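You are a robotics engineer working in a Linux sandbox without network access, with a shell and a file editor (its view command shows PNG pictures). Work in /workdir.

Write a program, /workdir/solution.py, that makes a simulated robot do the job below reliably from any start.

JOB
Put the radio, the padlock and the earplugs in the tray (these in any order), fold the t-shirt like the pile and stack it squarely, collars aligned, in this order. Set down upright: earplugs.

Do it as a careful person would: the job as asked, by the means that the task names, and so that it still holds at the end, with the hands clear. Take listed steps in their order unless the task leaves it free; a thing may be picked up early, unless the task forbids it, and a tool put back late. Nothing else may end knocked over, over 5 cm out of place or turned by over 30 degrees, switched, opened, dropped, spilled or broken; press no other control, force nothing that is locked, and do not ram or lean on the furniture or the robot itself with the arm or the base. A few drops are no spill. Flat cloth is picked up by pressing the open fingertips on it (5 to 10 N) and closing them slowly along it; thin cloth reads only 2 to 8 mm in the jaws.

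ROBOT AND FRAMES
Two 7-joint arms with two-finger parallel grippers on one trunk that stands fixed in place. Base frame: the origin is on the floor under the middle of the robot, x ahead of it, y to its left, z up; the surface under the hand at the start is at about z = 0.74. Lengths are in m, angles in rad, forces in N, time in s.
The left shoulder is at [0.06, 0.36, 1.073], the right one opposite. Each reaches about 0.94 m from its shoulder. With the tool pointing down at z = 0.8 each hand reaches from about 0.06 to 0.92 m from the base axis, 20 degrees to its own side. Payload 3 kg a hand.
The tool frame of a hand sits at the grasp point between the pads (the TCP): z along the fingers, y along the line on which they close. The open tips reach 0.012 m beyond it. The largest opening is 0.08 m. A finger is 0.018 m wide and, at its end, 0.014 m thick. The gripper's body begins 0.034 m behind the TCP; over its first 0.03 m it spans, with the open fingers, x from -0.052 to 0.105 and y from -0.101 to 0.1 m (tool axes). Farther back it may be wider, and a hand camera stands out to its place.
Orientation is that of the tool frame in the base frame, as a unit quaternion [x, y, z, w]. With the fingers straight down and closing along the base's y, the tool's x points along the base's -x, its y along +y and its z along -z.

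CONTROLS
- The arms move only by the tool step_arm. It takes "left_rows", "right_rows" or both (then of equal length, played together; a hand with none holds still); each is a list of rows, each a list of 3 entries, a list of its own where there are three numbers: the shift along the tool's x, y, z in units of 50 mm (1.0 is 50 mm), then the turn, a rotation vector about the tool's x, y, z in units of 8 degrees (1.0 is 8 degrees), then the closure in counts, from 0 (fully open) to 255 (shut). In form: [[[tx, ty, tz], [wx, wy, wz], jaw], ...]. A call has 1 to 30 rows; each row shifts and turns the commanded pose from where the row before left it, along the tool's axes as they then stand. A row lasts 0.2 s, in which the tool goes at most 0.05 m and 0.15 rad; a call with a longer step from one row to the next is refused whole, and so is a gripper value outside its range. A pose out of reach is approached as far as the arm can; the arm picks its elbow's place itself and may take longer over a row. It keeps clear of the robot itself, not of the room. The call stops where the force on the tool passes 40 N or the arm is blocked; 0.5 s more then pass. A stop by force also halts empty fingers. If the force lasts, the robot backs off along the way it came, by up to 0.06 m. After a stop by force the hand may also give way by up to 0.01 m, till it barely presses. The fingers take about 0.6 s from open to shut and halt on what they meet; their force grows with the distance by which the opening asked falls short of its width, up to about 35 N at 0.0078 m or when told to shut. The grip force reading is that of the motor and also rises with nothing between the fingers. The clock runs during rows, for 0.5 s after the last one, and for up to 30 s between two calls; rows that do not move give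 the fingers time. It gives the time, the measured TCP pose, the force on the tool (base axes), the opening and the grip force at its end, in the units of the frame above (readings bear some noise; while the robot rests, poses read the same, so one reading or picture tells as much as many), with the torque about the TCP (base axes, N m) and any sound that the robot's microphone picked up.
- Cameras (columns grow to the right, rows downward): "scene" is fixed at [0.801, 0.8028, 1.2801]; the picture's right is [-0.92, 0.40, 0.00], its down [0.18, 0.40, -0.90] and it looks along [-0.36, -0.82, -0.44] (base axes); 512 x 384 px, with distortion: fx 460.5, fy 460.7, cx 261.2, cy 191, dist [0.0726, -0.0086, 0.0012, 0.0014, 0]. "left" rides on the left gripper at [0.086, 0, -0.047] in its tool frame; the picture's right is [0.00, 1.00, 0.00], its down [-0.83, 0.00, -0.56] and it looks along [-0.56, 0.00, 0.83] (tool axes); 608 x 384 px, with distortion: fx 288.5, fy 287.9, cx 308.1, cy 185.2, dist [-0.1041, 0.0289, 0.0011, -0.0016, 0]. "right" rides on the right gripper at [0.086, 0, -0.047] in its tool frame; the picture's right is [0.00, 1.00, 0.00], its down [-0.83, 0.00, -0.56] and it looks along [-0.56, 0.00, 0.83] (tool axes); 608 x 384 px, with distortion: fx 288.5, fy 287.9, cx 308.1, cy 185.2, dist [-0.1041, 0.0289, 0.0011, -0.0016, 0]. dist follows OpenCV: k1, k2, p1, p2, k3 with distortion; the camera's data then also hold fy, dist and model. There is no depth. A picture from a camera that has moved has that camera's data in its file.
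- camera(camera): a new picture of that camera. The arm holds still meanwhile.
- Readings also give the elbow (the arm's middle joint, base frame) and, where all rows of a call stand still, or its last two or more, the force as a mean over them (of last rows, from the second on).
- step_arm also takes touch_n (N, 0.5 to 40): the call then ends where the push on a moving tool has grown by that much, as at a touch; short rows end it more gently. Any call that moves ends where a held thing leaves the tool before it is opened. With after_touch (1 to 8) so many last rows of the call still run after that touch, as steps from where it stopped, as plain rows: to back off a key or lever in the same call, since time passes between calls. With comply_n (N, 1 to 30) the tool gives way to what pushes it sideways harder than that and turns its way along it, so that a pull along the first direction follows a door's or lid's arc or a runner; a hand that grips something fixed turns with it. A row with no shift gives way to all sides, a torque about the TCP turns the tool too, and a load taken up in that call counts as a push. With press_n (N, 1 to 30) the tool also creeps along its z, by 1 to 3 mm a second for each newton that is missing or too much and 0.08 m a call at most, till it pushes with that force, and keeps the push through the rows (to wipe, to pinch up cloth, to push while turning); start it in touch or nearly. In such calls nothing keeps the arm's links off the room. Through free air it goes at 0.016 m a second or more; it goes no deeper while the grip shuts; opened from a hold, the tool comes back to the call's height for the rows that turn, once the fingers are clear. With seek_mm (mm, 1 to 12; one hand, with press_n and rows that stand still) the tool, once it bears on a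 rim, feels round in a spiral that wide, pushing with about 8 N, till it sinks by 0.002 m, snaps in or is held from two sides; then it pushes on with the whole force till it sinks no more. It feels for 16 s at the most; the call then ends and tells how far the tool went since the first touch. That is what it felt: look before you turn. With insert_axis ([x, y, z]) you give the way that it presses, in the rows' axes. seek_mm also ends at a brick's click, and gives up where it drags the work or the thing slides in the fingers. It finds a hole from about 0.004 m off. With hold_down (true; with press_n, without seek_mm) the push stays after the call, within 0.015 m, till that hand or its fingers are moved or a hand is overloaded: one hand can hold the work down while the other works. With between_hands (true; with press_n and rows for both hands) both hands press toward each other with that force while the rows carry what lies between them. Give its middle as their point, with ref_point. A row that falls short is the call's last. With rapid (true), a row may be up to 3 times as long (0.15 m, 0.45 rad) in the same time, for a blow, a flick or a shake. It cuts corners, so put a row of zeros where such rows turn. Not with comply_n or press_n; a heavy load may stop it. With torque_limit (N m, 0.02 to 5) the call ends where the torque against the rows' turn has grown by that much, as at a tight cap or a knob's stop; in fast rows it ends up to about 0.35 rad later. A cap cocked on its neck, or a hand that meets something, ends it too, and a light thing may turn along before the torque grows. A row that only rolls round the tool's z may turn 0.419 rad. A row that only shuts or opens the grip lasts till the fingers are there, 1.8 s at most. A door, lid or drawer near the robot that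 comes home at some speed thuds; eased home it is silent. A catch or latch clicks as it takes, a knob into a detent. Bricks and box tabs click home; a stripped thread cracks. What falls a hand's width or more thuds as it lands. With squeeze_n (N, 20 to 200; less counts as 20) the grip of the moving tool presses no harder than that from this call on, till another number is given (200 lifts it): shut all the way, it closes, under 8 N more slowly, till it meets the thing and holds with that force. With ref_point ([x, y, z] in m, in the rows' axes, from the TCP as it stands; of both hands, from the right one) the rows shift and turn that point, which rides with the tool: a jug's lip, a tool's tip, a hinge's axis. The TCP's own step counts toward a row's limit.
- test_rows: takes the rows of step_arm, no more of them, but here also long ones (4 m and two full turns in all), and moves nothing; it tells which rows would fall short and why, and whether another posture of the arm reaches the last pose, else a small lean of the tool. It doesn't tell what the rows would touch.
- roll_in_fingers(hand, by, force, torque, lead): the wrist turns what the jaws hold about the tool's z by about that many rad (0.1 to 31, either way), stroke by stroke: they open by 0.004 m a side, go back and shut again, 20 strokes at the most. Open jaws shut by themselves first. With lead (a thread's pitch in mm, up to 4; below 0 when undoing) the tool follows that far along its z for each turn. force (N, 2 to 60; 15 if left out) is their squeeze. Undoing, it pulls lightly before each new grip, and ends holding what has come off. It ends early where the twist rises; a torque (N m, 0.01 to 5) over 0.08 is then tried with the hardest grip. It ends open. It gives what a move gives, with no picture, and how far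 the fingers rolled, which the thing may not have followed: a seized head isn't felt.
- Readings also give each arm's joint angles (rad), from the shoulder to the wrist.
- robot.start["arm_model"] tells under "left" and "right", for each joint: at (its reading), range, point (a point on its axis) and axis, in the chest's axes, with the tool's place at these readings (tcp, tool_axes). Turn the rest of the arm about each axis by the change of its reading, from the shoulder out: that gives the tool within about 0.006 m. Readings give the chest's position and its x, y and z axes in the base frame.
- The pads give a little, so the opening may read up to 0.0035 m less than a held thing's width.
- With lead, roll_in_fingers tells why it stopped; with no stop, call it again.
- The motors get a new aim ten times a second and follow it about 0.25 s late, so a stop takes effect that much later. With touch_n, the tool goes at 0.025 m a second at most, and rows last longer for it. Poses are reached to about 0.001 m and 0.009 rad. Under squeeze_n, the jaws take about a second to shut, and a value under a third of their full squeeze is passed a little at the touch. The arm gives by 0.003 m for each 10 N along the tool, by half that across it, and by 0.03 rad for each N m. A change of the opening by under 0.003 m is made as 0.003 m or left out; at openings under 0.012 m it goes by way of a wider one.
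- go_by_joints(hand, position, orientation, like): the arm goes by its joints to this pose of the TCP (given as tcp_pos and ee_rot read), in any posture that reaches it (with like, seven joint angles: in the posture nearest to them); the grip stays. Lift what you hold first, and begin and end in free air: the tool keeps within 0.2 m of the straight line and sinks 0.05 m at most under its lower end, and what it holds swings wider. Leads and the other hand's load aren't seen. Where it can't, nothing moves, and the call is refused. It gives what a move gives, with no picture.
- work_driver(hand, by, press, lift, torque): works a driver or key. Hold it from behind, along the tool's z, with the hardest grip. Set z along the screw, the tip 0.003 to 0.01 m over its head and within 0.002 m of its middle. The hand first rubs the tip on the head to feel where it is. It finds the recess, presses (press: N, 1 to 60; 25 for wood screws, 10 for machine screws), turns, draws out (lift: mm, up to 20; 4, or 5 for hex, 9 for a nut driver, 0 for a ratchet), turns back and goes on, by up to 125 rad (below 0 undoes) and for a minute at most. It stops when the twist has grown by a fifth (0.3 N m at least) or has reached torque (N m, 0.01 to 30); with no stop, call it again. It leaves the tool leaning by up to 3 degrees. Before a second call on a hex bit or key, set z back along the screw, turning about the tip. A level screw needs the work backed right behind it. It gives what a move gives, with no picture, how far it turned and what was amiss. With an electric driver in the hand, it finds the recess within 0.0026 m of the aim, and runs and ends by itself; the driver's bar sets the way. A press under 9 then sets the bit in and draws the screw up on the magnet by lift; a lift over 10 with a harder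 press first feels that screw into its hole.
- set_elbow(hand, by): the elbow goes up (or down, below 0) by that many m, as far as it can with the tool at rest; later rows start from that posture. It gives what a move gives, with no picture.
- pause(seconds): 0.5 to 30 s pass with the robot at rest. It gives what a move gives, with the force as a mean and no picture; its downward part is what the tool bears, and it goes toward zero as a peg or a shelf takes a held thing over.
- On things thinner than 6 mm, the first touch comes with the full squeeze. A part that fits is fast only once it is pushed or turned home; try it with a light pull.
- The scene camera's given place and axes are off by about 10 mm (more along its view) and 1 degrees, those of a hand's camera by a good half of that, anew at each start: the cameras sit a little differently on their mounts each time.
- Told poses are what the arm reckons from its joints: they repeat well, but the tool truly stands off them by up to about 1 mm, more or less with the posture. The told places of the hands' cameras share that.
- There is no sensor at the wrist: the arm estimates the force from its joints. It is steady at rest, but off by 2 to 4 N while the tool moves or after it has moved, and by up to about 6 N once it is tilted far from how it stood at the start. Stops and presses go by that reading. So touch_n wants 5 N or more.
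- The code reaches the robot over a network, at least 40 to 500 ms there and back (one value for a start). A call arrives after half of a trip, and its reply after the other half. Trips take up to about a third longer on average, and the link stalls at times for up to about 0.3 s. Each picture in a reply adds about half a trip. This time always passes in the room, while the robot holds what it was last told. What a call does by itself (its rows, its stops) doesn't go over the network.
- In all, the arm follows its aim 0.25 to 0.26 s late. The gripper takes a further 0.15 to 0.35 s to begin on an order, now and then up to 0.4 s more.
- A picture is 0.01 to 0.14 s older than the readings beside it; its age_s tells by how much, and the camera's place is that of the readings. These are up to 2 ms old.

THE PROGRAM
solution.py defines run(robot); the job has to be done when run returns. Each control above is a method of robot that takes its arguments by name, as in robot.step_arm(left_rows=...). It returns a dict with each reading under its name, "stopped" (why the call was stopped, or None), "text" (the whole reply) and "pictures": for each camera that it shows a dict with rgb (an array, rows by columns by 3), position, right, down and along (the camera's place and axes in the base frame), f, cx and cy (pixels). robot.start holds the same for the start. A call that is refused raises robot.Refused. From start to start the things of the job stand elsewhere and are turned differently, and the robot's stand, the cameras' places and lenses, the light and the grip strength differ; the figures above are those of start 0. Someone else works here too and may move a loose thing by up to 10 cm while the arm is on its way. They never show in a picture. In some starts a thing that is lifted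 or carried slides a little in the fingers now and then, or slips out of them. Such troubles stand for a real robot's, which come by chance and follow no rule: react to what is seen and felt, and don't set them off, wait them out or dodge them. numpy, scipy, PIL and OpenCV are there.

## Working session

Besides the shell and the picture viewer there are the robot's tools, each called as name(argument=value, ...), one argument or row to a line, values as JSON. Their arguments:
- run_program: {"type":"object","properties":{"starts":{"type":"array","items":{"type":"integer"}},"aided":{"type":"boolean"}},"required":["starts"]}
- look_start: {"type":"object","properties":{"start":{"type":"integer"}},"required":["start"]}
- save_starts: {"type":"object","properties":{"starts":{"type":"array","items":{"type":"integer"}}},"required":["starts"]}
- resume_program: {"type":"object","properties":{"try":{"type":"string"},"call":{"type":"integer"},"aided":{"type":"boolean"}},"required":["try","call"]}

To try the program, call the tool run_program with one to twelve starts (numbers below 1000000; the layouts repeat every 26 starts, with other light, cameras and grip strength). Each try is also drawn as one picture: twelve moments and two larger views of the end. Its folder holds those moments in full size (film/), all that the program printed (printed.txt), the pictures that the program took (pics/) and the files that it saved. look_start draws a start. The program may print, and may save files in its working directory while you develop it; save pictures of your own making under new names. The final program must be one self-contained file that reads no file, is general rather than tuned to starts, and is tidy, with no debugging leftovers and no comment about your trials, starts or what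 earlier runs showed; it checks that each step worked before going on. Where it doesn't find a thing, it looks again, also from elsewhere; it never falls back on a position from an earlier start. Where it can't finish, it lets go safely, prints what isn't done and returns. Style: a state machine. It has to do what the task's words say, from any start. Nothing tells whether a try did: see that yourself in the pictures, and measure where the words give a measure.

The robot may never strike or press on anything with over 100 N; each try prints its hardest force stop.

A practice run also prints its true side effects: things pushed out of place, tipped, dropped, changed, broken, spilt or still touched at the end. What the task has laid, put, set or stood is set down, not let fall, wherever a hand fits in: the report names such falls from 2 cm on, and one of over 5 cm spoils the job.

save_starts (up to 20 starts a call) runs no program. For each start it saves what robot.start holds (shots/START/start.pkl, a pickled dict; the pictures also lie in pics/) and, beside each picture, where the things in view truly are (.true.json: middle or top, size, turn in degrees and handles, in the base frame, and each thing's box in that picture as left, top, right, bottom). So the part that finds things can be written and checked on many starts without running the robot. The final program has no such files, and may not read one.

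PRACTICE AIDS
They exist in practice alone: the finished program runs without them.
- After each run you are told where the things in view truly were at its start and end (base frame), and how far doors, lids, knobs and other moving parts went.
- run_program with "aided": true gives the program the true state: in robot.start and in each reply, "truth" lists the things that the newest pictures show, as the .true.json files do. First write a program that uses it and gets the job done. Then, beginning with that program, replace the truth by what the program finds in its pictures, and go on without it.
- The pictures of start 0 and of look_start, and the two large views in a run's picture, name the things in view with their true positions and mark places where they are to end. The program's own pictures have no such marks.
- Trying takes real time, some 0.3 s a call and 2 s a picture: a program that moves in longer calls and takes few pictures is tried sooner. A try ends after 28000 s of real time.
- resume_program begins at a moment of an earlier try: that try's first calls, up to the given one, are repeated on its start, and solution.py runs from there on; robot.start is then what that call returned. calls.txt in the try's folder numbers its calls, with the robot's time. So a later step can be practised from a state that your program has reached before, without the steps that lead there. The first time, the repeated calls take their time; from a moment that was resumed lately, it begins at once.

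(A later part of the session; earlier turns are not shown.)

```bash
cd /workdir && cat src/j_job.py src/g_cloth.py src/z_run.py
```

```text
# ---------------------------------------------------------------- the state machine

class Job:
    """Each state does one step, checks it and returns the state that comes next."""

    LIMITS = {"survey": 3, "choose_item": 40, "pick_item": 36, "place_item": 30, "aim_item": 10, "check_item": 36,
              "read_shirt": 120, "tow_tip": 6, "take_tip": 10, "hoist": 14, "take_second": 14, "take_pair": 12, "open_out": 20,
              "shake_out": 14, "fold_side": 30, "shift_shirt": 24, "line_up": 36, "slide_packet": 14, "pull_pile": 8,
              "push_pile": 8, "stack": 6, "check_stack": 8, "return_pile": 16}
    OPENING = ("hoist", "take_second", "take_pair", "open_out", "shake_out")

    def __init__(self, robot):
        self.body = Body(robot)
        self.shoulders = {h: arm.shoulder for h, arm in self.body.arms.items()}
        self.cloth = ClothMoves(self.body)
        self.table = self.tray = self.pile = self.heap = self.way = None
        self.shirt = self.tow = self.tail = self.sheet = self.packet = self.home = self.goal = None
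        self.folds = self.shakes = 0
        self.items, self.stowed, self.given_up = {}, set(), set()
        self.visits, self.troubles = Counter(), Counter()
        self.laid_out = self.stacked = self.ending = False

    def run(self, state="survey"):
        while state != "finish":
            state = self.step(state)
        self.finish()

    def step(self, state):
        self.visits[state] += 1
        if self.visits[state] > self.LIMITS.get(state, 4):
            return self.give_up()
        try:
            return getattr(self, state)()
        except (Trouble, self.body.robot.Refused) as trouble:
            return self.recover(state, trouble)

    def recover(self, state, trouble):
        print(f"{state}: {trouble}")
        if state in self.OPENING and any(self.cloth.holds(h) and self.body.pose(h)[2] > TABLE_Z + 0.1 for h in HANDS):
            return "hoist"
        if state in ("fold_half", "stack"):
            self.cloth.put_back()
        self.let_go()
        if state in ("survey", "check_stack", "return_pile"):
            return state
        if state.endswith("_item") and self.way:
            self.troubles[self.way.kind.name] += 1
            if self.troubles[self.way.kind.name] > 6:
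                self.given_up.add(self.way.kind.name)
            return "choose_item" if state == "check_item" else "check_item"
        return "read_shirt"

    def give_up(self):
        """End the job, after pushing the pile back if that has been moved."""
        ended, self.ending = self.ending, True
        if self.visits["hoist"] > self.LIMITS["hoist"]:
            self.cloth.put_back()
        self.let_go()
        return "return_pile" if self.home and not ended else "finish"

    def let_go(self):
        """Set down whatever the hands hold, open them and lift them clear."""
        for hand in HANDS:
            if self.body.jaws[hand] == 255 and self.body.gap(hand) > 0.001:
                self.body.move({hand: [raised(self.body.pose(hand), 0.013)]}, touch_n=6, lean=False)
                self.body.grip({hand: self.body.gap(hand) + 0.02}, rows=3)
        for hand in HANDS:
            here = self.body.pose(hand)
            if here[2] < TABLE_Z + 0.14:
                self.body.move({hand: [raised(here, 0.15)]}, speed=0.12)

    def finish(self):
        self.let_go()
        missing = [f"the {kind.name} not in the tray" for kind in ITEMS if kind.name not in self.stowed]
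        missing += [] if self.stacked else ["the t-shirt not folded and stacked"]
        print("Not done: " + ", ".join(missing) if missing else "Done.")

    # ------------------------------------------------------------ looking

    def go(self, hand, goals, twist=0.0):
        """Bring the empty hand through free air to the first of these poses it can get to; tell whether it did."""
        body, solids = self.body, [s for s in (self.tray, self.pile, self.heap) if s is not None]
        here = body.pose(hand)
        for goal in goals:
            joints = body.posture(hand, goal, twist, solids)
            if joints is None:
                continue
            if here[2] < TABLE_Z + 0.16:
                body.travel({hand: [raised(here, 0.17)]})
            if np.linalg.norm(goal - here) < 0.15 and np.abs(joints - body.joints(hand)).max() < 0.3:
                body.travel({hand: [goal]})
                return True
            for inward in (0.0, 0.1, 0.1):
                here = body.pose(hand)
                if inward and body.walls:
                    normal = min(body.walls, key=lambda w: here[:2] @ w[0] - w[1])[0]
                    body.travel({hand: [here + np.r_[inward * normal, 0, 0, 0, 0]]})
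                if body.swing_room(hand, joints, solids) > 0.008:
                    body.swing(hand, goal, joints)
                    return True
        return False

    def park(self, hand, far=False):
        """Draw the hand back to its own side, and farther out if need be."""
        here, home = self.body.pose(hand), self.shoulders[hand][:2]
        spots = [home + (ahead, SIDE[hand] * out) for ahead, out in ((0.3, 0.27), (0.36, 0.04), (0.36, -0.04), (0.3, -0.14))]
        spots = spots if far else spots[1:]
        if np.linalg.norm(here[:2] - spots[0]) > 0.1 or here[2] < TABLE_Z + 0.19:
            self.go(hand, [pose(spot, 0.34, np.clip(here[3], -1.5, 1.5)) for spot in spots])

    def overlook(self, xy, height=0.3, hands=None):
        """A picture from above a place, by a hand that can get there; None if neither can."""
        for hand in hands or sorted(HANDS, key=lambda h: np.linalg.norm(self.shoulders[h][:2] - xy)):
            bearing = angle_of(xy - self.shoulders[hand][:2])
            yaws = [self.body.pose(hand)[3]] + [bearing - SIDE[hand] * k * 0.8 for k in range(4)]
            goals = [aimed(xy, height, yaw, pitch) for pitch in (-0.35, -0.15, 0.05, 0.25) for yaw in yaws]
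            goals = [g for g in goals if self.body.arms[hand].fits(g[:3], g, self.body.walls)]
            if goals:
                self.make_way(hand, xy)
                if self.go(hand, goals):
                    return self.body.look(hand)
        return None

    def make_way(self, hand, *places):
        """Park the other hand if it is near where this one is going."""
        line = np.concatenate([np.linspace(self.body.pose(hand)[:2], xy, 10) for xy in places])
        if np.linalg.norm(line - self.body.pose(OTHER[hand])[:2], axis=1).min() < 0.4:
            self.park(OTHER[hand], far=(SIDE[OTHER[hand]] * line[:, 1]).max() > 0.2)

    def survey(self):
        """Find the table and its walls, calibrate the hand cameras, and find all things of the job."""
        body, start = self.body, self.body.robot.start
        first = self.visits["survey"] == 1
        views = [body.view(start["pictures"][h], h) for h in HANDS] if first else [body.look(h) for h in HANDS]
        ahead = 0.42 + 0.06 * (self.visits["survey"] - 1)
        vantages = (("left", (ahead, 0.16), 0.58, 0.0, -0.25), ("right", (ahead, -0.25), 0.58, 0.0, -0.25),
                    ("left", (ahead + 0.16, 0.25), 0.4, -1.3, -0.15), ("left", (ahead + 0.08, 0.3), 0.42, 1.2, -0.15),
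                    ("left", (ahead, 0.44), 0.42, 0.0, -0.1), ("right", (ahead + 0.12, -0.2), 0.4, 1.3, -0.15),
                    ("right", (ahead + 0.08, -0.2), 0.42, -0.7, -0.15))
        for number, (hand, xy, height, yaw, pitch) in enumerate(vantages):
            if self.go(hand, [pose(np.add(xy, shift), height, yaw, pitch) for shift in ((0, 0), (-0.06, 0.1))]):
                views.append(body.look(hand))
            if number < 2:
                body.walls = Table(views, self.shoulders.values()).walls
        for view in views:
            view.mount(np.zeros(6))
        body.mounts = calibrate(views, Grid((0.2, -0.8), (1.2, 0.9), 0.003))
        for view in views:
            view.mount(body.mounts[view.hand])
        self.table = Table(views, self.shoulders.values())
        body.walls = self.table.walls
        self.tray, self.pile = find_tray(views), find_pile(views)
        if self.tray is None or self.pile is None:
            raise Trouble("the tray or the pile is not in view")
        self.heap = find_heap(views, self.table, self.pile)
        self.items = {kind.name: kind.find(views, self.table) for kind in ITEMS}
        return "choose_item"

    # ------------------------------------------------------------ things into the tray

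    def solids(self, but=None):
        others = [k.whole(self.items[k.name]) for k in ITEMS if k is not but and self.items[k.name] is not None]
        return [s for s in (self.tray, self.pile, self.heap) if s is not None] + others

    def contents(self, but):
        return [k.whole(self.items[k.name]) for k in ITEMS if k is not but and k.name in self.stowed]

    def search(self, kind):
        """Look for a thing from above where it was last seen, then along the whole table."""
        last = self.items[kind.name]
        middle = self.table.across(self.tray.centre)
        places = [] if last is None else [last.centre]
        for xy in places + [self.table.place(0.22, middle + across) for across in (0.05, 0.35, 0.65)]:
            view = self.overlook(xy, 0.36)
            box = view and kind.find([view], self.table)
            if box is not None:
                return kind.find([view], self.table, box.centre) or box
        return None

    def aim(self, way, state):
        """Choose the transfer's place in the tray."""
        slots = tray_slots(self.body, way, self.tray, self.contents(way.kind), self.table)
        return workable(self.body, way, state, slots, TRAY_FLOOR, self.solids(way.kind))

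    def transfers(self, kind):
        """Transfers into the tray, then those to a spot where the other hand can take over."""
        box, solids = self.items[kind.name], self.solids(kind)
        hands = sorted(HANDS, key=lambda h: np.linalg.norm(self.shoulders[h][:2] - self.tray.centre))
        for hand in hands:
            if np.linalg.norm(self.shoulders[hand][:2] - self.tray.centre) < 0.9:
                yield from (way for way, state in grasps(self.body, hand, kind, box, solids) if self.aim(way, state))
        for way, state in grasps(self.body, hands[1], kind, box, solids):
            if workable(self.body, way, state, handover_spots(way, self.table, solids, self.shoulders), 0.0, solids):
                yield way

    def plan(self, kind):
        """The handiest transfer; after repeated trouble with a thing, a different one."""
        skipped = 3 * max(0, self.troubles[kind.name] - 1)
        return next(itertools.islice(self.transfers(kind), skipped, None), None) or next(self.transfers(kind), None)

    def choose_item(self):
        todo = [kind for kind in ITEMS if kind.name not in self.stowed | self.given_up]
        for kind in todo:
            if self.items[kind.name] is None:
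                self.items[kind.name] = self.search(kind)
            self.way = self.items[kind.name] and self.plan(kind)
            if self.way:
                return "pick_item"
        self.given_up.update(kind.name for kind in todo)
        return "read_shirt"

    def pick_item(self):
        body, way = self.body, self.way
        hand, kind = way.hand, way.kind
        self.make_way(hand, way.grasp[:2], way.goal.centre)
        if not self.go(hand, [way.above(way.ENTRY, body.walls)], way.twist):
            raise Trouble(f"no free way to the {kind.name}")
        body.travel({hand: [way.above(way.HOVER, body.walls)]}, opening=way.opening, lean=False)
        box = self.items[kind.name] = kind.find([body.look(hand)], self.table, way.box.centre)
        if box is None:
            self.items[kind.name] = way.box
            return "check_item"
        box.angle = way.box.angle + (wrap(box.angle - way.box.angle) if kind.tail else 0.0)
        if np.linalg.norm(box.centre - way.box.centre) > 0.012 or abs(box.angle - way.box.angle) > 0.15:
            return "choose_item"
        way.grasp[:4], way.box = way.holding(box)[:4], box
        body.travel({hand: way.descent()}, speed=0.15, lean=False)
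        body.move({hand: [way.grasp]}, speed=0.05, touch_n=8, lean=False)
        if body.pose(hand)[2] > way.grasp[2] + 0.006:
            raise Trouble(f"the fingers met something beside the {kind.name}")
        body.grip({hand: 0.0})
        if not self.holds(way):
            raise Trouble(f"the {kind.name} is not in the grip")
        return "place_item"

    def holds(self, way):
        return abs(self.body.gap(way.hand) - 2 * way.kind.half[1]) < 0.008

    def look_past(self, way):
        """A picture by the hand that holds the thing, with the thing itself left out."""
        view, here = self.body.look(way.hand), self.body.pose(way.hand)
        corners = rectangle(way.goal.centre, way.goal.angle, way.kind.half + 0.006)
        view.hide([at(c, here[2] - way.grasp[2] + h) for c in corners for h in (-0.004, way.kind.height + 0.004)])
        return view

    def place_item(self):
        body, way = self.body, self.way
        hand, kind = way.hand, way.kind
        for goal in way.carry(self.solids(kind)):
            if not (body.move({hand: [goal]}, speed=0.17, lean=False) and self.holds(way)):
                raise Trouble(f"the {kind.name} did not arrive")
        way.grasp, way.box = way.holding(way.goal), way.goal
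        if way.floor and not tray_stands(self.look_past(way), self.tray):
            return "aim_item"
        landing = way.landing()
        body.move({hand: [landing - (0, 0, 0.006, 0, 0, 0)]}, speed=0.05, touch_n=6, lean=False)
        if not self.holds(way):
            raise Trouble(f"the {kind.name} left the grip")
        if body.pose(hand)[2] > landing[2] + 0.008:
            return "aim_item"
        body.grip({hand: 2 * kind.half[1] + 0.012}, rows=3)
        self.items[kind.name] = way.goal
        body.travel({hand: [raised(landing, way.HOVER)]}, speed=0.15, lean=False)
        return "check_item"

    def aim_item(self):
        """With the thing in the hand, look at the tray from higher up and choose the place in it anew."""
        body, way = self.body, self.way
        body.move({way.hand: [raised(way.grasp, 0.22)]}, speed=0.15, lean=False)
        self.tray = find_tray([self.look_past(way)], self.tray) or self.tray
        if not self.aim(way, (body.pose(way.hand), body.joints(way.hand))):
            raise Trouble(f"no place in the tray for the {way.kind.name}")
        return "place_item"

    def check_item(self):
        """See where the thing last handled is now."""
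        kind, hand = self.way.kind, self.way.hand
        view = self.body.look(hand)
        box = kind.find([view], self.table, self.body.pose(hand)[:2], floor=TRAY_FLOOR) or self.search(kind)
        if box is None or self.items[kind.name] is not self.way.goal or self.way.goal.distance(box.centre) > -0.005:
            self.items[kind.name] = box
        if box is None:
            self.given_up.add(kind.name)
        elif self.tray.distance(self.items[kind.name].corners).max() < 0.0:
            self.stowed.add(kind.name)
        return "choose_item"


class ClothMoves:
    """The ways in which the hands take, carry and push cloth."""

    def __init__(self, body):
        self.body, self.taken = body, {}

    def yaw(self, hand, places, closing, near=None):
        """A yaw at which the fingers close along a direction and the camera stays off the table at these places."""
        arm, near = self.body.arms[hand], self.body.pose(hand)[3] if near is None else near

        def cost(yaw):
            dip = max(arm.leaned(pose(xy, 0.016, yaw))[4] for xy in places)
            return abs(yaw - near) + 100 * max(0.0, dip - 0.15)

        return min(arm.yaws(np.mean(places, 0), angle_of(closing) + QUARTER, math.pi), key=cost)

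    def tip_grip(self, hand, tip, into, inset, near):
        """A grip on a tip; where the hand has to lean to get there, it closes square to its lean."""
        place, arm = tip + inset * into, self.body.arms[hand]
        closing = left_of(into if arm.lean(pose(place, 0.017)) < 0.05 else place - arm.shoulder[:2])
        return pose(place, 0.017, self.yaw(hand, [place], closing, near)), np.zeros(2)

    def pinch(self, grips, opening, press=7, floor=0.0):
        """Take cloth with each of the hands; one that comes up empty tries again with a wider reach."""
        self.taken.update({h: p for h, (p, _) in grips.items()})
        for attempt in range(3):
            self.gather({h: (p - np.r_[0.004 * attempt * out, 0, 0, 0, 0], out) for h, (p, out) in grips.items()},
                        opening + 0.009 * attempt, press + attempt, floor, 0.04 if attempt else 0.13)
            grips = {h: grip for h, grip in grips.items() if not self.holds(h)}
            if not grips:
                return
            self.body.move({h: [raised(self.body.pose(h), floor + 0.04)] for h in grips}, speed=0.1)
        raise Trouble("the fingers took no cloth")

    def gather(self, grips, opening, press, floor, approach):
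        """Press the open fingers on cloth and close them.

        Each hand's grip is the pose where its fingers are to meet and the way to the finger that is to do the
        moving; where that is zero, both move alike.
        """
        body = self.body
        starts = {h: p + np.r_[out * opening / 2, 0, 0, 0, 0] for h, (p, out) in grips.items()}
        if max(body.arms[h].lean(p) for h, p in starts.items()) > 0.5:
            raise Trouble("the cloth lies out of reach")
        body.travel({h: [raised(p, floor + approach), raised(p, floor + min(approach, 0.06))] for h, p in starts.items()},
                    speed=0.35, spin=1.6, opening=opening)
        body.move({h: [raised(p, floor + 0.022)] for h, p in starts.items()}, speed=0.15)
        rows = {}
        for hand, (_, out) in grips.items():
            shift = body.axes(hand).T @ np.r_[-out * opening / 8, 0] / 0.05 + (0.004, 0, 0)
            closing = [[shift.tolist(), [0, 0, 0], body.counts(opening * share)] for share in (0.75, 0.5, 0.25, 0.0)]
            rows[hand + "_rows"] = ([[[0, 0, 0], [0, 0, 0], body.jaws[hand]]] * 4 + closing
                                    + [[[-0.004, 0, 0], [0, 0, 0], 255]] * 3)
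            body.jaws[hand] = 255
        body.reply = body.robot.step_arm(**rows, press_n=press)

    def holds(self, hand):
        return self.body.jaws[hand] == 255 and self.body.gap(hand) > 0.0012

    def carry(self, paths, **options):
        arrived = self.body.move(paths, **options)
        if not all(map(self.holds, paths)):
            raise Trouble("the cloth left the fingers")
        if not arrived:
            raise Trouble(f"the cloth did not arrive ({self.body.reply['stopped'] or 'out of reach'})")

    def release(self, hands, opening=0.03):
        body = self.body
        body.play({h: [body.pose(h) + (0, 0, rise, 0, 0, 0) for rise in (0.001, 0.003, 0.004)] for h in hands},
                  {h: [body.counts(opening)] * 3 for h in hands})

    def put_back(self):
        """Bring what the hands still hold back to where they took it, and let go there."""
        here = {h: self.body.pose(h) for h in HANDS if self.holds(h)}
        if here:
            self.body.move({h: [raised(self.taken[h], min(0.15, p[2] - TABLE_Z)), raised(self.taken[h], 0.025)]
                            for h, p in here.items()}, speed=0.15)
            self.release(here)

    def slide(self, hand, path, heights=(0.028, 0.022), press=5, speed=0.125):
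        """Press the open fingers on cloth at the path's first pose and push it over the table along the rest.

        The fingers feel for the cloth between the two heights.
        """
        body, (high, low) = self.body, heights
        body.travel({hand: [raised(path[0], high + 0.11), raised(path[0], high + 0.04)]}, speed=0.35, spin=1.6, opening=0.08)
        body.move({hand: [raised(path[0], high)]}, speed=0.15)
        body.move({hand: [raised(path[0], low)]}, touch_n=7)
        here = body.pose(hand)
        steps = [here] * 3 + body.sample({hand: [raised(p, here[2] - TABLE_Z) for p in path[1:]]}, 0.2 * speed, 0.14)[hand]
        body.play({hand: steps}, {hand: [0] * len(steps)}, press_n=press)
        body.travel({hand: [raised(body.pose(hand), high + 0.11)]})

    def pusher(self, pile, way, tall=False):
        """The left hand's pose in which its open fingers touch the pile either side of the line through its middle.

        At a tall stack the hand leans back, so that only the fingertips meet it.
        """
        def entry(offset):
            line = pile.centre + offset * left_of(way) - np.arange(0, 0.25, 0.001)[:, None] * way
            return line[np.argmax(pile.distance(line) > 0)]

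        left, right = min(((entry(d), entry(-d)) for d in np.arange(0.02, 0.042, 0.002)),
                          key=lambda ends: abs(np.linalg.norm(ends[0] - ends[1]) - 0.08))
        normal = -left_of(unit(left - right))
        touch, arm = (left + right) / 2 - 0.01 * normal, self.body.arms["left"]
        yaw = min(arm.yaws(touch, angle_of(normal) + tall * math.pi), key=abs, default=None)
        if yaw is None:
            return pose(touch, 0.018, min(arm.yaws(touch, angle_of(normal), math.pi), key=abs), 0.3 * tall)
        poses = [pose(touch, 0.018, yaw, pitch) for pitch in ((-0.35,) if tall else (0.0, -0.08, -0.16))]
        return next((p for p in poses if arm.lean(p - np.r_[0.03 * way, 0, 0, 0, 0]) == 0), poses[-1])

    def can_shove(self, pile, way, clutter):
        """Whether the left hand reaches behind the pile, with its fingers clear of these points."""
        start = self.pusher(pile, way) - np.r_[0.03 * way, 0, 0, 0, 0]
        fingers = Solid(start[:2], start[3], (0.009, 0.054), 0.0)
        return self.body.arms["left"].lean(start) < 0.03 and fingers.distance(clutter).min(initial=1.0) > 0.012

    def can_return(self, pile, way):
        """Whether the left arm has room between its shoulder and the stack to push that away."""
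        start = self.pusher(pile, way, True) - np.r_[0.05 * way, 0, 0, 0, 0]
        return self.body.arms["left"].span(raised(start, 0.12)) > 0.215

    def shove(self, pile, shift, tall=False):
        """Push the pile over the table with the left hand; tell where it should stand now."""
        body, way = self.body, unit(shift)
        touch, back = self.pusher(pile, way, tall), np.r_[0.03 * way, 0, 0, 0, 0]
        body.travel({"left": [raised(touch - back, 0.17), raised(touch - back, 0.09)]}, speed=0.35, spin=1.6, opening=0.08)
        body.move({"left": [raised(touch - back, 0.055)]}, speed=0.12)
        if body.move({"left": [touch - back]}, touch_n=8):
            body.move({"left": [touch + np.r_[shift, 0, 0, 0, 0]]}, speed=0.07)
        here = body.pose("left")
        body.travel({"left": [here - back, raised(here - back, 0.17)]})
        return pile.shifted(max(0.0, (here - touch)[:2] @ way) * way)

    @staticmethod
    def arc(start, end, yaw, pitch=0.0, land=0.024, lift=0.8, count=7):
        """The way of an edge that is turned over from start to end."""
        radius = np.linalg.norm(end - start) / 2
        return [pose(start + (end - start) * (1 - math.cos(t)) / 2,
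                     0.016 + lift * radius * math.sin(t) + (land - 0.016) * t / math.pi, yaw, pitch)
                for t in np.linspace(0, math.pi, count)[1:]]


def run(robot):
    Job(robot).run()
```

```bash
cd /workdir && cat src/f_shirt.py src/e_items.py
```

```text
# ---------------------------------------------------------------- the t-shirt

OVERHANG = 0.06


class Shirt:
    """The t-shirt as it shows from above: its outline, its tips and its straight edges."""

    LENGTH, HALF = 0.48, 0.176

    def __init__(self, views, table, centre, solids, height=0.004):
        self.grid = grid = Grid.around(centre, 0.5, 0.002)
        for view, solid in itertools.product(views, solids):
            view.hide([at(c, h) for c in rectangle(solid.centre, solid.angle, solid.half + 0.008)
                       for h in (0.0, solid.height)])
        self.tops = [view.top(grid, height, table.covers(grid)) for view in views]
        self.seen = np.any([top.seen for top in self.tops], 0)
        bare = np.any([top.seen & ~self.fabric(top) for top in self.tops], 0)
        parts = blobs(opened(closed(self.seen & ~bare, 1), 1), 0.008 / grid.step ** 2)
        if not parts:
            raise Trouble("the t-shirt is not in view")
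        self.mask = filled(parts[0])
        self.outline = grid.outline(self.mask)
        self.centre, self.area = grid.xy[self.mask].mean(0), grid.area(self.mask)

    @staticmethod
    def fabric(top):
        blue = top.seen & (top.blueness - top.redness > 0.13) & (top.blueness > 0.19)
        emblem = top.seen & (top.redness > 0.12) & (top.blueness < 0.0) & grown(opened(blue, 2), 0.02 / top.grid.step)
        return blue | grown(opened(emblem, 1), 1)

    def tips(self, radius=0.022):
        """The corners of the outline, each with the direction from it into the cloth and how blunt it is."""
        kernel = disk(radius / self.grid.step).astype(np.float32)
        cover = cv2.filter2D((self.mask | ~self.seen).astype(np.float32), -1, kernel / kernel.sum())
        cover = self.grid.read(cover, self.outline)
        corners = (cover == ndimage.minimum_filter1d(cover, int(0.06 / self.grid.step), mode="wrap")) & (cover < 0.46)
        inner = self.grid.xy[self.mask]
        return [(tip, unit(inner[np.linalg.norm(inner - tip, axis=1) < radius].mean(0) - tip), blunt)
                for tip, blunt in zip(self.outline[corners], cover[corners])]

    def tip(self, merit):
        """The corner of most merit, of which the sharper ones get a little more, and the way into the cloth."""
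        tips = self.tips()
        if not tips:
            raise Trouble("the t-shirt shows no tip")
        return max(tips, key=lambda t: merit(t[0]) - 0.25 * t[2])[:2]

    def reach(self, origin, way, offsets):
        """How far the cloth reaches from origin along way, on parallel lines so far to the left."""
        steps = np.arange(-0.3, 0.6, 0.001)
        points = origin + np.asarray(offsets)[:, None, None] * left_of(way) + steps[:, None] * way
        return np.where(self.grid.read(self.mask, points) > 0.5, steps, -0.3).max(1)

    def edge(self, origin, way, first, last):
        """A stretch of the edge that faces way: its distance, its turn and how far it strays from straight."""
        offsets = np.linspace(first, last, 24)
        reach = self.reach(origin, way, offsets)
        slope = np.median((reach[12:] - reach[:12]) / (offsets[12:] - offsets[:12]))
        rest = reach - slope * (offsets - offsets.mean())
        return np.median(rest), -math.atan(slope), np.percentile(np.abs(rest - np.median(rest)), 90)

    def body(self, inward, length):
        """The box from the edge nearest the robot over so much of both sides; None unless all three are straight."""
        along = inward
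        for _ in range(3):
            left, right = (self.outline[np.argmax(self.outline @ (side * left_of(along) - along))] for side in (1, -1))
            along = -left_of(unit(left - right))
        origin, half = (left + right) / 2, np.linalg.norm(left - right) / 2
        for _ in range(3):
            across = left_of(along)
            near = self.edge(origin, -along, -0.8 * half, 0.8 * half)
            left, right = self.edge(origin, across, -length, -0.03), self.edge(origin, -across, 0.03, length)
            origin, half = origin - near[0] * along + (left[0] - right[0]) / 2 * across, (left[0] + right[0]) / 2
            turns = np.array([near[1], left[1], right[1]])
            along = heading(angle_of(along) + np.average(turns, weights=np.square([1.6 * half, length, length])))
        if half < 0.05 or max(near[2], left[2], right[2]) > 0.018 or np.ptp(turns) > 0.5 or along @ inward < 0.6:
            return None
        end = self.reach(origin, along, np.linspace(-0.07, 0.07, 15)).max()
        return Solid(origin + end / 2 * along, angle_of(along), (end / 2, half), 0.0)

    def printed(self):
        """The print, from a view that shows its words if there is one; None where it does not show."""
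        marks = [mark for mark in (lettering(top, self.mask) for top in self.tops) if mark]
        return min(marks, key=lambda mark: mark.angle is None, default=None)

    def neck(self, box):
        """The point midway between the collar's two tips at the far end of a box; None unless both show."""
        offsets = np.arange(-0.12, 0.1201, 0.002)
        reach = ndimage.uniform_filter1d(self.reach(box.centre, box.along, offsets), 3)
        peak = sum(np.minimum(reach - np.roll(reach, shift), 0.012) for shift in (-9, 9))
        pairs = [(min(peak[i], peak[j]) + (reach[i] + reach[j]) / 2 - np.median(reach[i + 12:j - 11]), i, j)
                 for i in range(9, 60) for j in range(i + 46, min(i + 60, len(offsets) - 9))
                 if abs(reach[i] - reach[j]) < 0.025]
        relief, i, j = max(pairs, default=(0, 0, 0))
        return box.point((reach[i] + reach[j]) / 2, (offsets[i] + offsets[j]) / 2) if relief > 0.014 else None

    def midline(self, box):
        """The box moved and turned so that its axis runs midway between the cloth's two sides."""
        stations = np.linspace(0.03 - box.half[0], box.half[0] - 0.06, 24)
        left, right = (self.reach(box.centre, side * left_of(box.along), -side * stations) for side in (1, -1))
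        shown = left + right > 0.14
        if shown.sum() < 8:
            return box
        slope, offset = np.polyfit(stations[shown], (left - right)[shown] / 2, 1)
        return Solid(box.point(0, offset), box.angle + math.atan(slope), box.half, box.height)

    def corner(self, way):
        """The point of the outline that lies farthest along way."""
        return self.outline[np.argmax(self.outline @ way)]

    def packet(self):
        """The box of the t-shirt folded in half, pointing toward its collar; None if it is not such a packet."""
        box, mark = box_around(self.grid, self.mask, 0.03), self.printed()
        if mark is None or mark.angle is None or not 0.08 < box.half[1] < box.half[0] < 0.15 or self.area < 3 * box.half.prod():
            return None
        box = box.fitted(self.grid, np.where(self.mask, 1, -1) * self.seen, free=True)
        quarters = round(wrap(mark.angle - box.angle) / QUARTER)
        return Solid(box.centre, wrap(box.angle + quarters * QUARTER), np.roll(box.half, quarters), box.height)


# ---------------------------------------------------------------- planning how a thing goes into the tray

class Transfer:
    """One thing's way from where it lies to where it is set down."""

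    ENTRY, HOVER = 0.18, 0.12

    def __init__(self, kind, box, hand, grasp):
        self.kind, self.box, self.hand, self.grasp = kind, box, hand, grasp
        self.twist, self.goal, self.floor = 0.0, None, 0.0

    @property
    def opening(self):
        return min(0.08, 2 * self.kind.half[1] + 0.022)

    def holding(self, box):
        """The hand's pose that holds the thing level in this grasp when the thing is at that box."""
        return pose(box.point(*self.box.local(self.grasp[:2])), self.grasp[2] - TABLE_Z,
                    self.grasp[3] + box.angle - self.box.angle, self.grasp[4])

    def fingers(self, p, opening):
        """The room that the fingers take near their tips."""
        return Solid(p[:2], p[3], (0.011 + 0.03 * abs(p[4]), opening / 2 + 0.02), 0.0)

    def above(self, height, walls):
        """A pose above the grasp, the farther off a near wall the higher it is."""
        off = sum(normal * np.clip(0.2 + offset - self.grasp[:2] @ normal, 0, height - 0.08) for normal, offset in walls)
        return raised(np.r_[self.grasp[:2] + off, self.grasp[2:]], height)

    def descent(self):
        return [raised(self.grasp, self.kind.height + 0.04), raised(self.grasp, self.kind.height + 0.022)]

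    def carry(self, solids):
        """The lift and the way to above the goal, no higher than what is in between demands."""
        end = self.holding(self.goal)
        line = np.linspace(self.grasp[:2], end[:2], 40)
        over = [s.height for s in solids if s.distance(line).min() < 0.03 + self.kind.half[0] + self.kind.tail]
        height = self.grasp[2] - TABLE_Z + max(over + [0.01]) + 0.011
        return [raised(self.grasp, height), raised(end, height)]

    def landing(self):
        return self.holding(self.goal) + (0, 0, self.floor, 0, 0, 0)


def grasps(body, hand, kind, box, solids):
    """Ways for a hand to take a thing, most convenient first, each with the arm's state when it holds."""
    arm, options = body.arms[hand], []
    bearing = angle_of(box.centre - arm.shoulder[:2])
    long = kind.half[0] > 0.04
    for yaw in arm.yaws(box.centre, box.angle, math.pi if kind.tail else math.pi / 4):
        facing = Solid(box.centre, box.angle if kind.tail else yaw, box.half, box.height)
        for pitch, roll, shift in itertools.product((0.0, -0.2, 0.13, -0.4), (0.0, -0.17, 0.17) if long else (0.0,),
                                                    (0.0, -0.022) if long else (0.0,)):
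            way = Transfer(kind, facing, hand, pose(box.point(shift, 0), kind.grasp + 0.025 * abs(roll), yaw, pitch, roll))
            if arm.fits(way.grasp[:3], way.grasp, ()):
                crowding = min([box_gap(way.fingers(way.grasp, way.opening), s) for s in solids] + [0.01])
                cost = 0.15 * abs(yaw - bearing) + 4 * abs(pitch) + 12 * abs(roll) + 40 * abs(shift) - 100 * crowding
                options.append((cost, way))
    hard = [s for s in solids if s.height < 0.06]
    away = sum(normal @ left_of(heading(bearing)) for normal, offset in body.walls
               if arm.shoulder[:2] @ normal - offset < 0.4)
    for _, way in sorted(options, key=lambda o: o[0])[:40]:
        entry, path = way.above(way.ENTRY, body.walls), [way.above(way.HOVER, body.walls), *way.descent(), way.grasp]
        for way.twist in (0.6 * np.sign(away), np.sign(away)) if abs(away) > 0.3 else (0.0,):
            joints = body.posture(hand, entry, way.twist, solids)
            room, state = (-1, None) if joints is None else body.foresee(hand, path, (entry, joints), False, hard)
            if room > 0.008:
                yield way, state


def tray_slots(body, way, tray, contents, table):
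    """Places in the tray with room for the thing and the fingers; the handiest corner is kept for last."""
    kind, arm, slots = way.kind, body.arms[way.hand], []
    inner = Solid(tray.centre, tray.angle, tray.half - TRAY_WALL - 0.003, 0)
    places = np.array([tray.point(*o) for o in itertools.product(np.arange(-0.07, 0.071, 0.005), repeat=2)])
    handiest = max(rectangle(tray.centre, tray.angle, inner.half - 0.035), key=lambda c: c @ (table.left - table.inward))
    for quarter in range(-3, 4):
        angle = way.box.angle + wrap(tray.angle - way.box.angle, QUARTER) + quarter * QUARTER
        box = Solid((0, 0), angle, kind.half, kind.height)
        hold = way.holding(box)
        if not np.isclose(arm.yaws(tray.centre, hold[3]), hold[3]).any():
            continue
        shapes = kind.whole(box), way.fingers(hold, 2 * kind.half[1] + 0.012)
        rim = np.concatenate([np.linspace(s.corners, np.roll(s.corners, 1, 0), 5).reshape(-1, 2) for s in shapes])
        points = places[:, None] + rim
        room = np.min([-inner.distance(points)] + [s.distance(points) for s in contents], (0, 2))
        middles = places + shapes[0].centre
        packing = np.linalg.norm(middles - handiest, axis=1) + np.abs(tray.local(middles)).max(1)
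        kept = np.linalg.norm(points[:, :len(rim) // 2] - handiest, axis=-1).min(1)
        packing -= 5 * np.maximum(0.04 - kept, 0) if kind.tail else 0
        score = 25 * np.minimum(room, 0.011 if kind.tail else 0.016) + packing - 0.006 * abs(quarter)
        allowed = (room > 0.003) & arm.fits(np.c_[places, np.zeros(len(places))] + hold[:3], hold, body.walls)
        for _ in range(3):
            if allowed.any():
                best = np.argmax(np.where(allowed, score, -1))
                slots.append((score[best], Solid(places[best], angle, kind.half, kind.height)))
                allowed &= (places - places[best]) @ table.left > 0.008
    return [box for _, box in sorted(slots, key=lambda s: -s[0])]


def handover_spots(way, table, solids, shoulders):
    """Free places on the table, those that both hands reach best first."""
    places = np.array([table.place(deep, table.across(way.box.centre) + across)
                       for deep in np.arange(0.07, 0.3, 0.02) for across in np.arange(-0.6, 0.6, 0.02)])
    places = places[np.min([s.distance(places) for s in solids], 0) > 0.075]
    reach = np.linalg.norm(places - shoulders[OTHER[way.hand]][:2], axis=1)
    cost = 3 * np.maximum(reach - 0.68, 0) + np.linalg.norm(places - way.box.centre, axis=1)
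    return [Solid(places[i], way.box.angle, way.kind.half, way.kind.height) for i in np.argsort(cost)[:12] if reach[i] < 0.75]


def workable(body, way, state, goals, floor, solids):
    """Give the transfer the first of these goals that the arm can serve; tell whether there was one."""
    way.floor = floor
    for way.goal in goals[:12]:
        path = way.carry(solids) + [way.landing(), raised(way.landing(), way.HOVER)]
        if body.foresee(way.hand, path, state, False, [s for s in solids if s.height < 0.06])[0] > 0.008:
            return True
    return False
```

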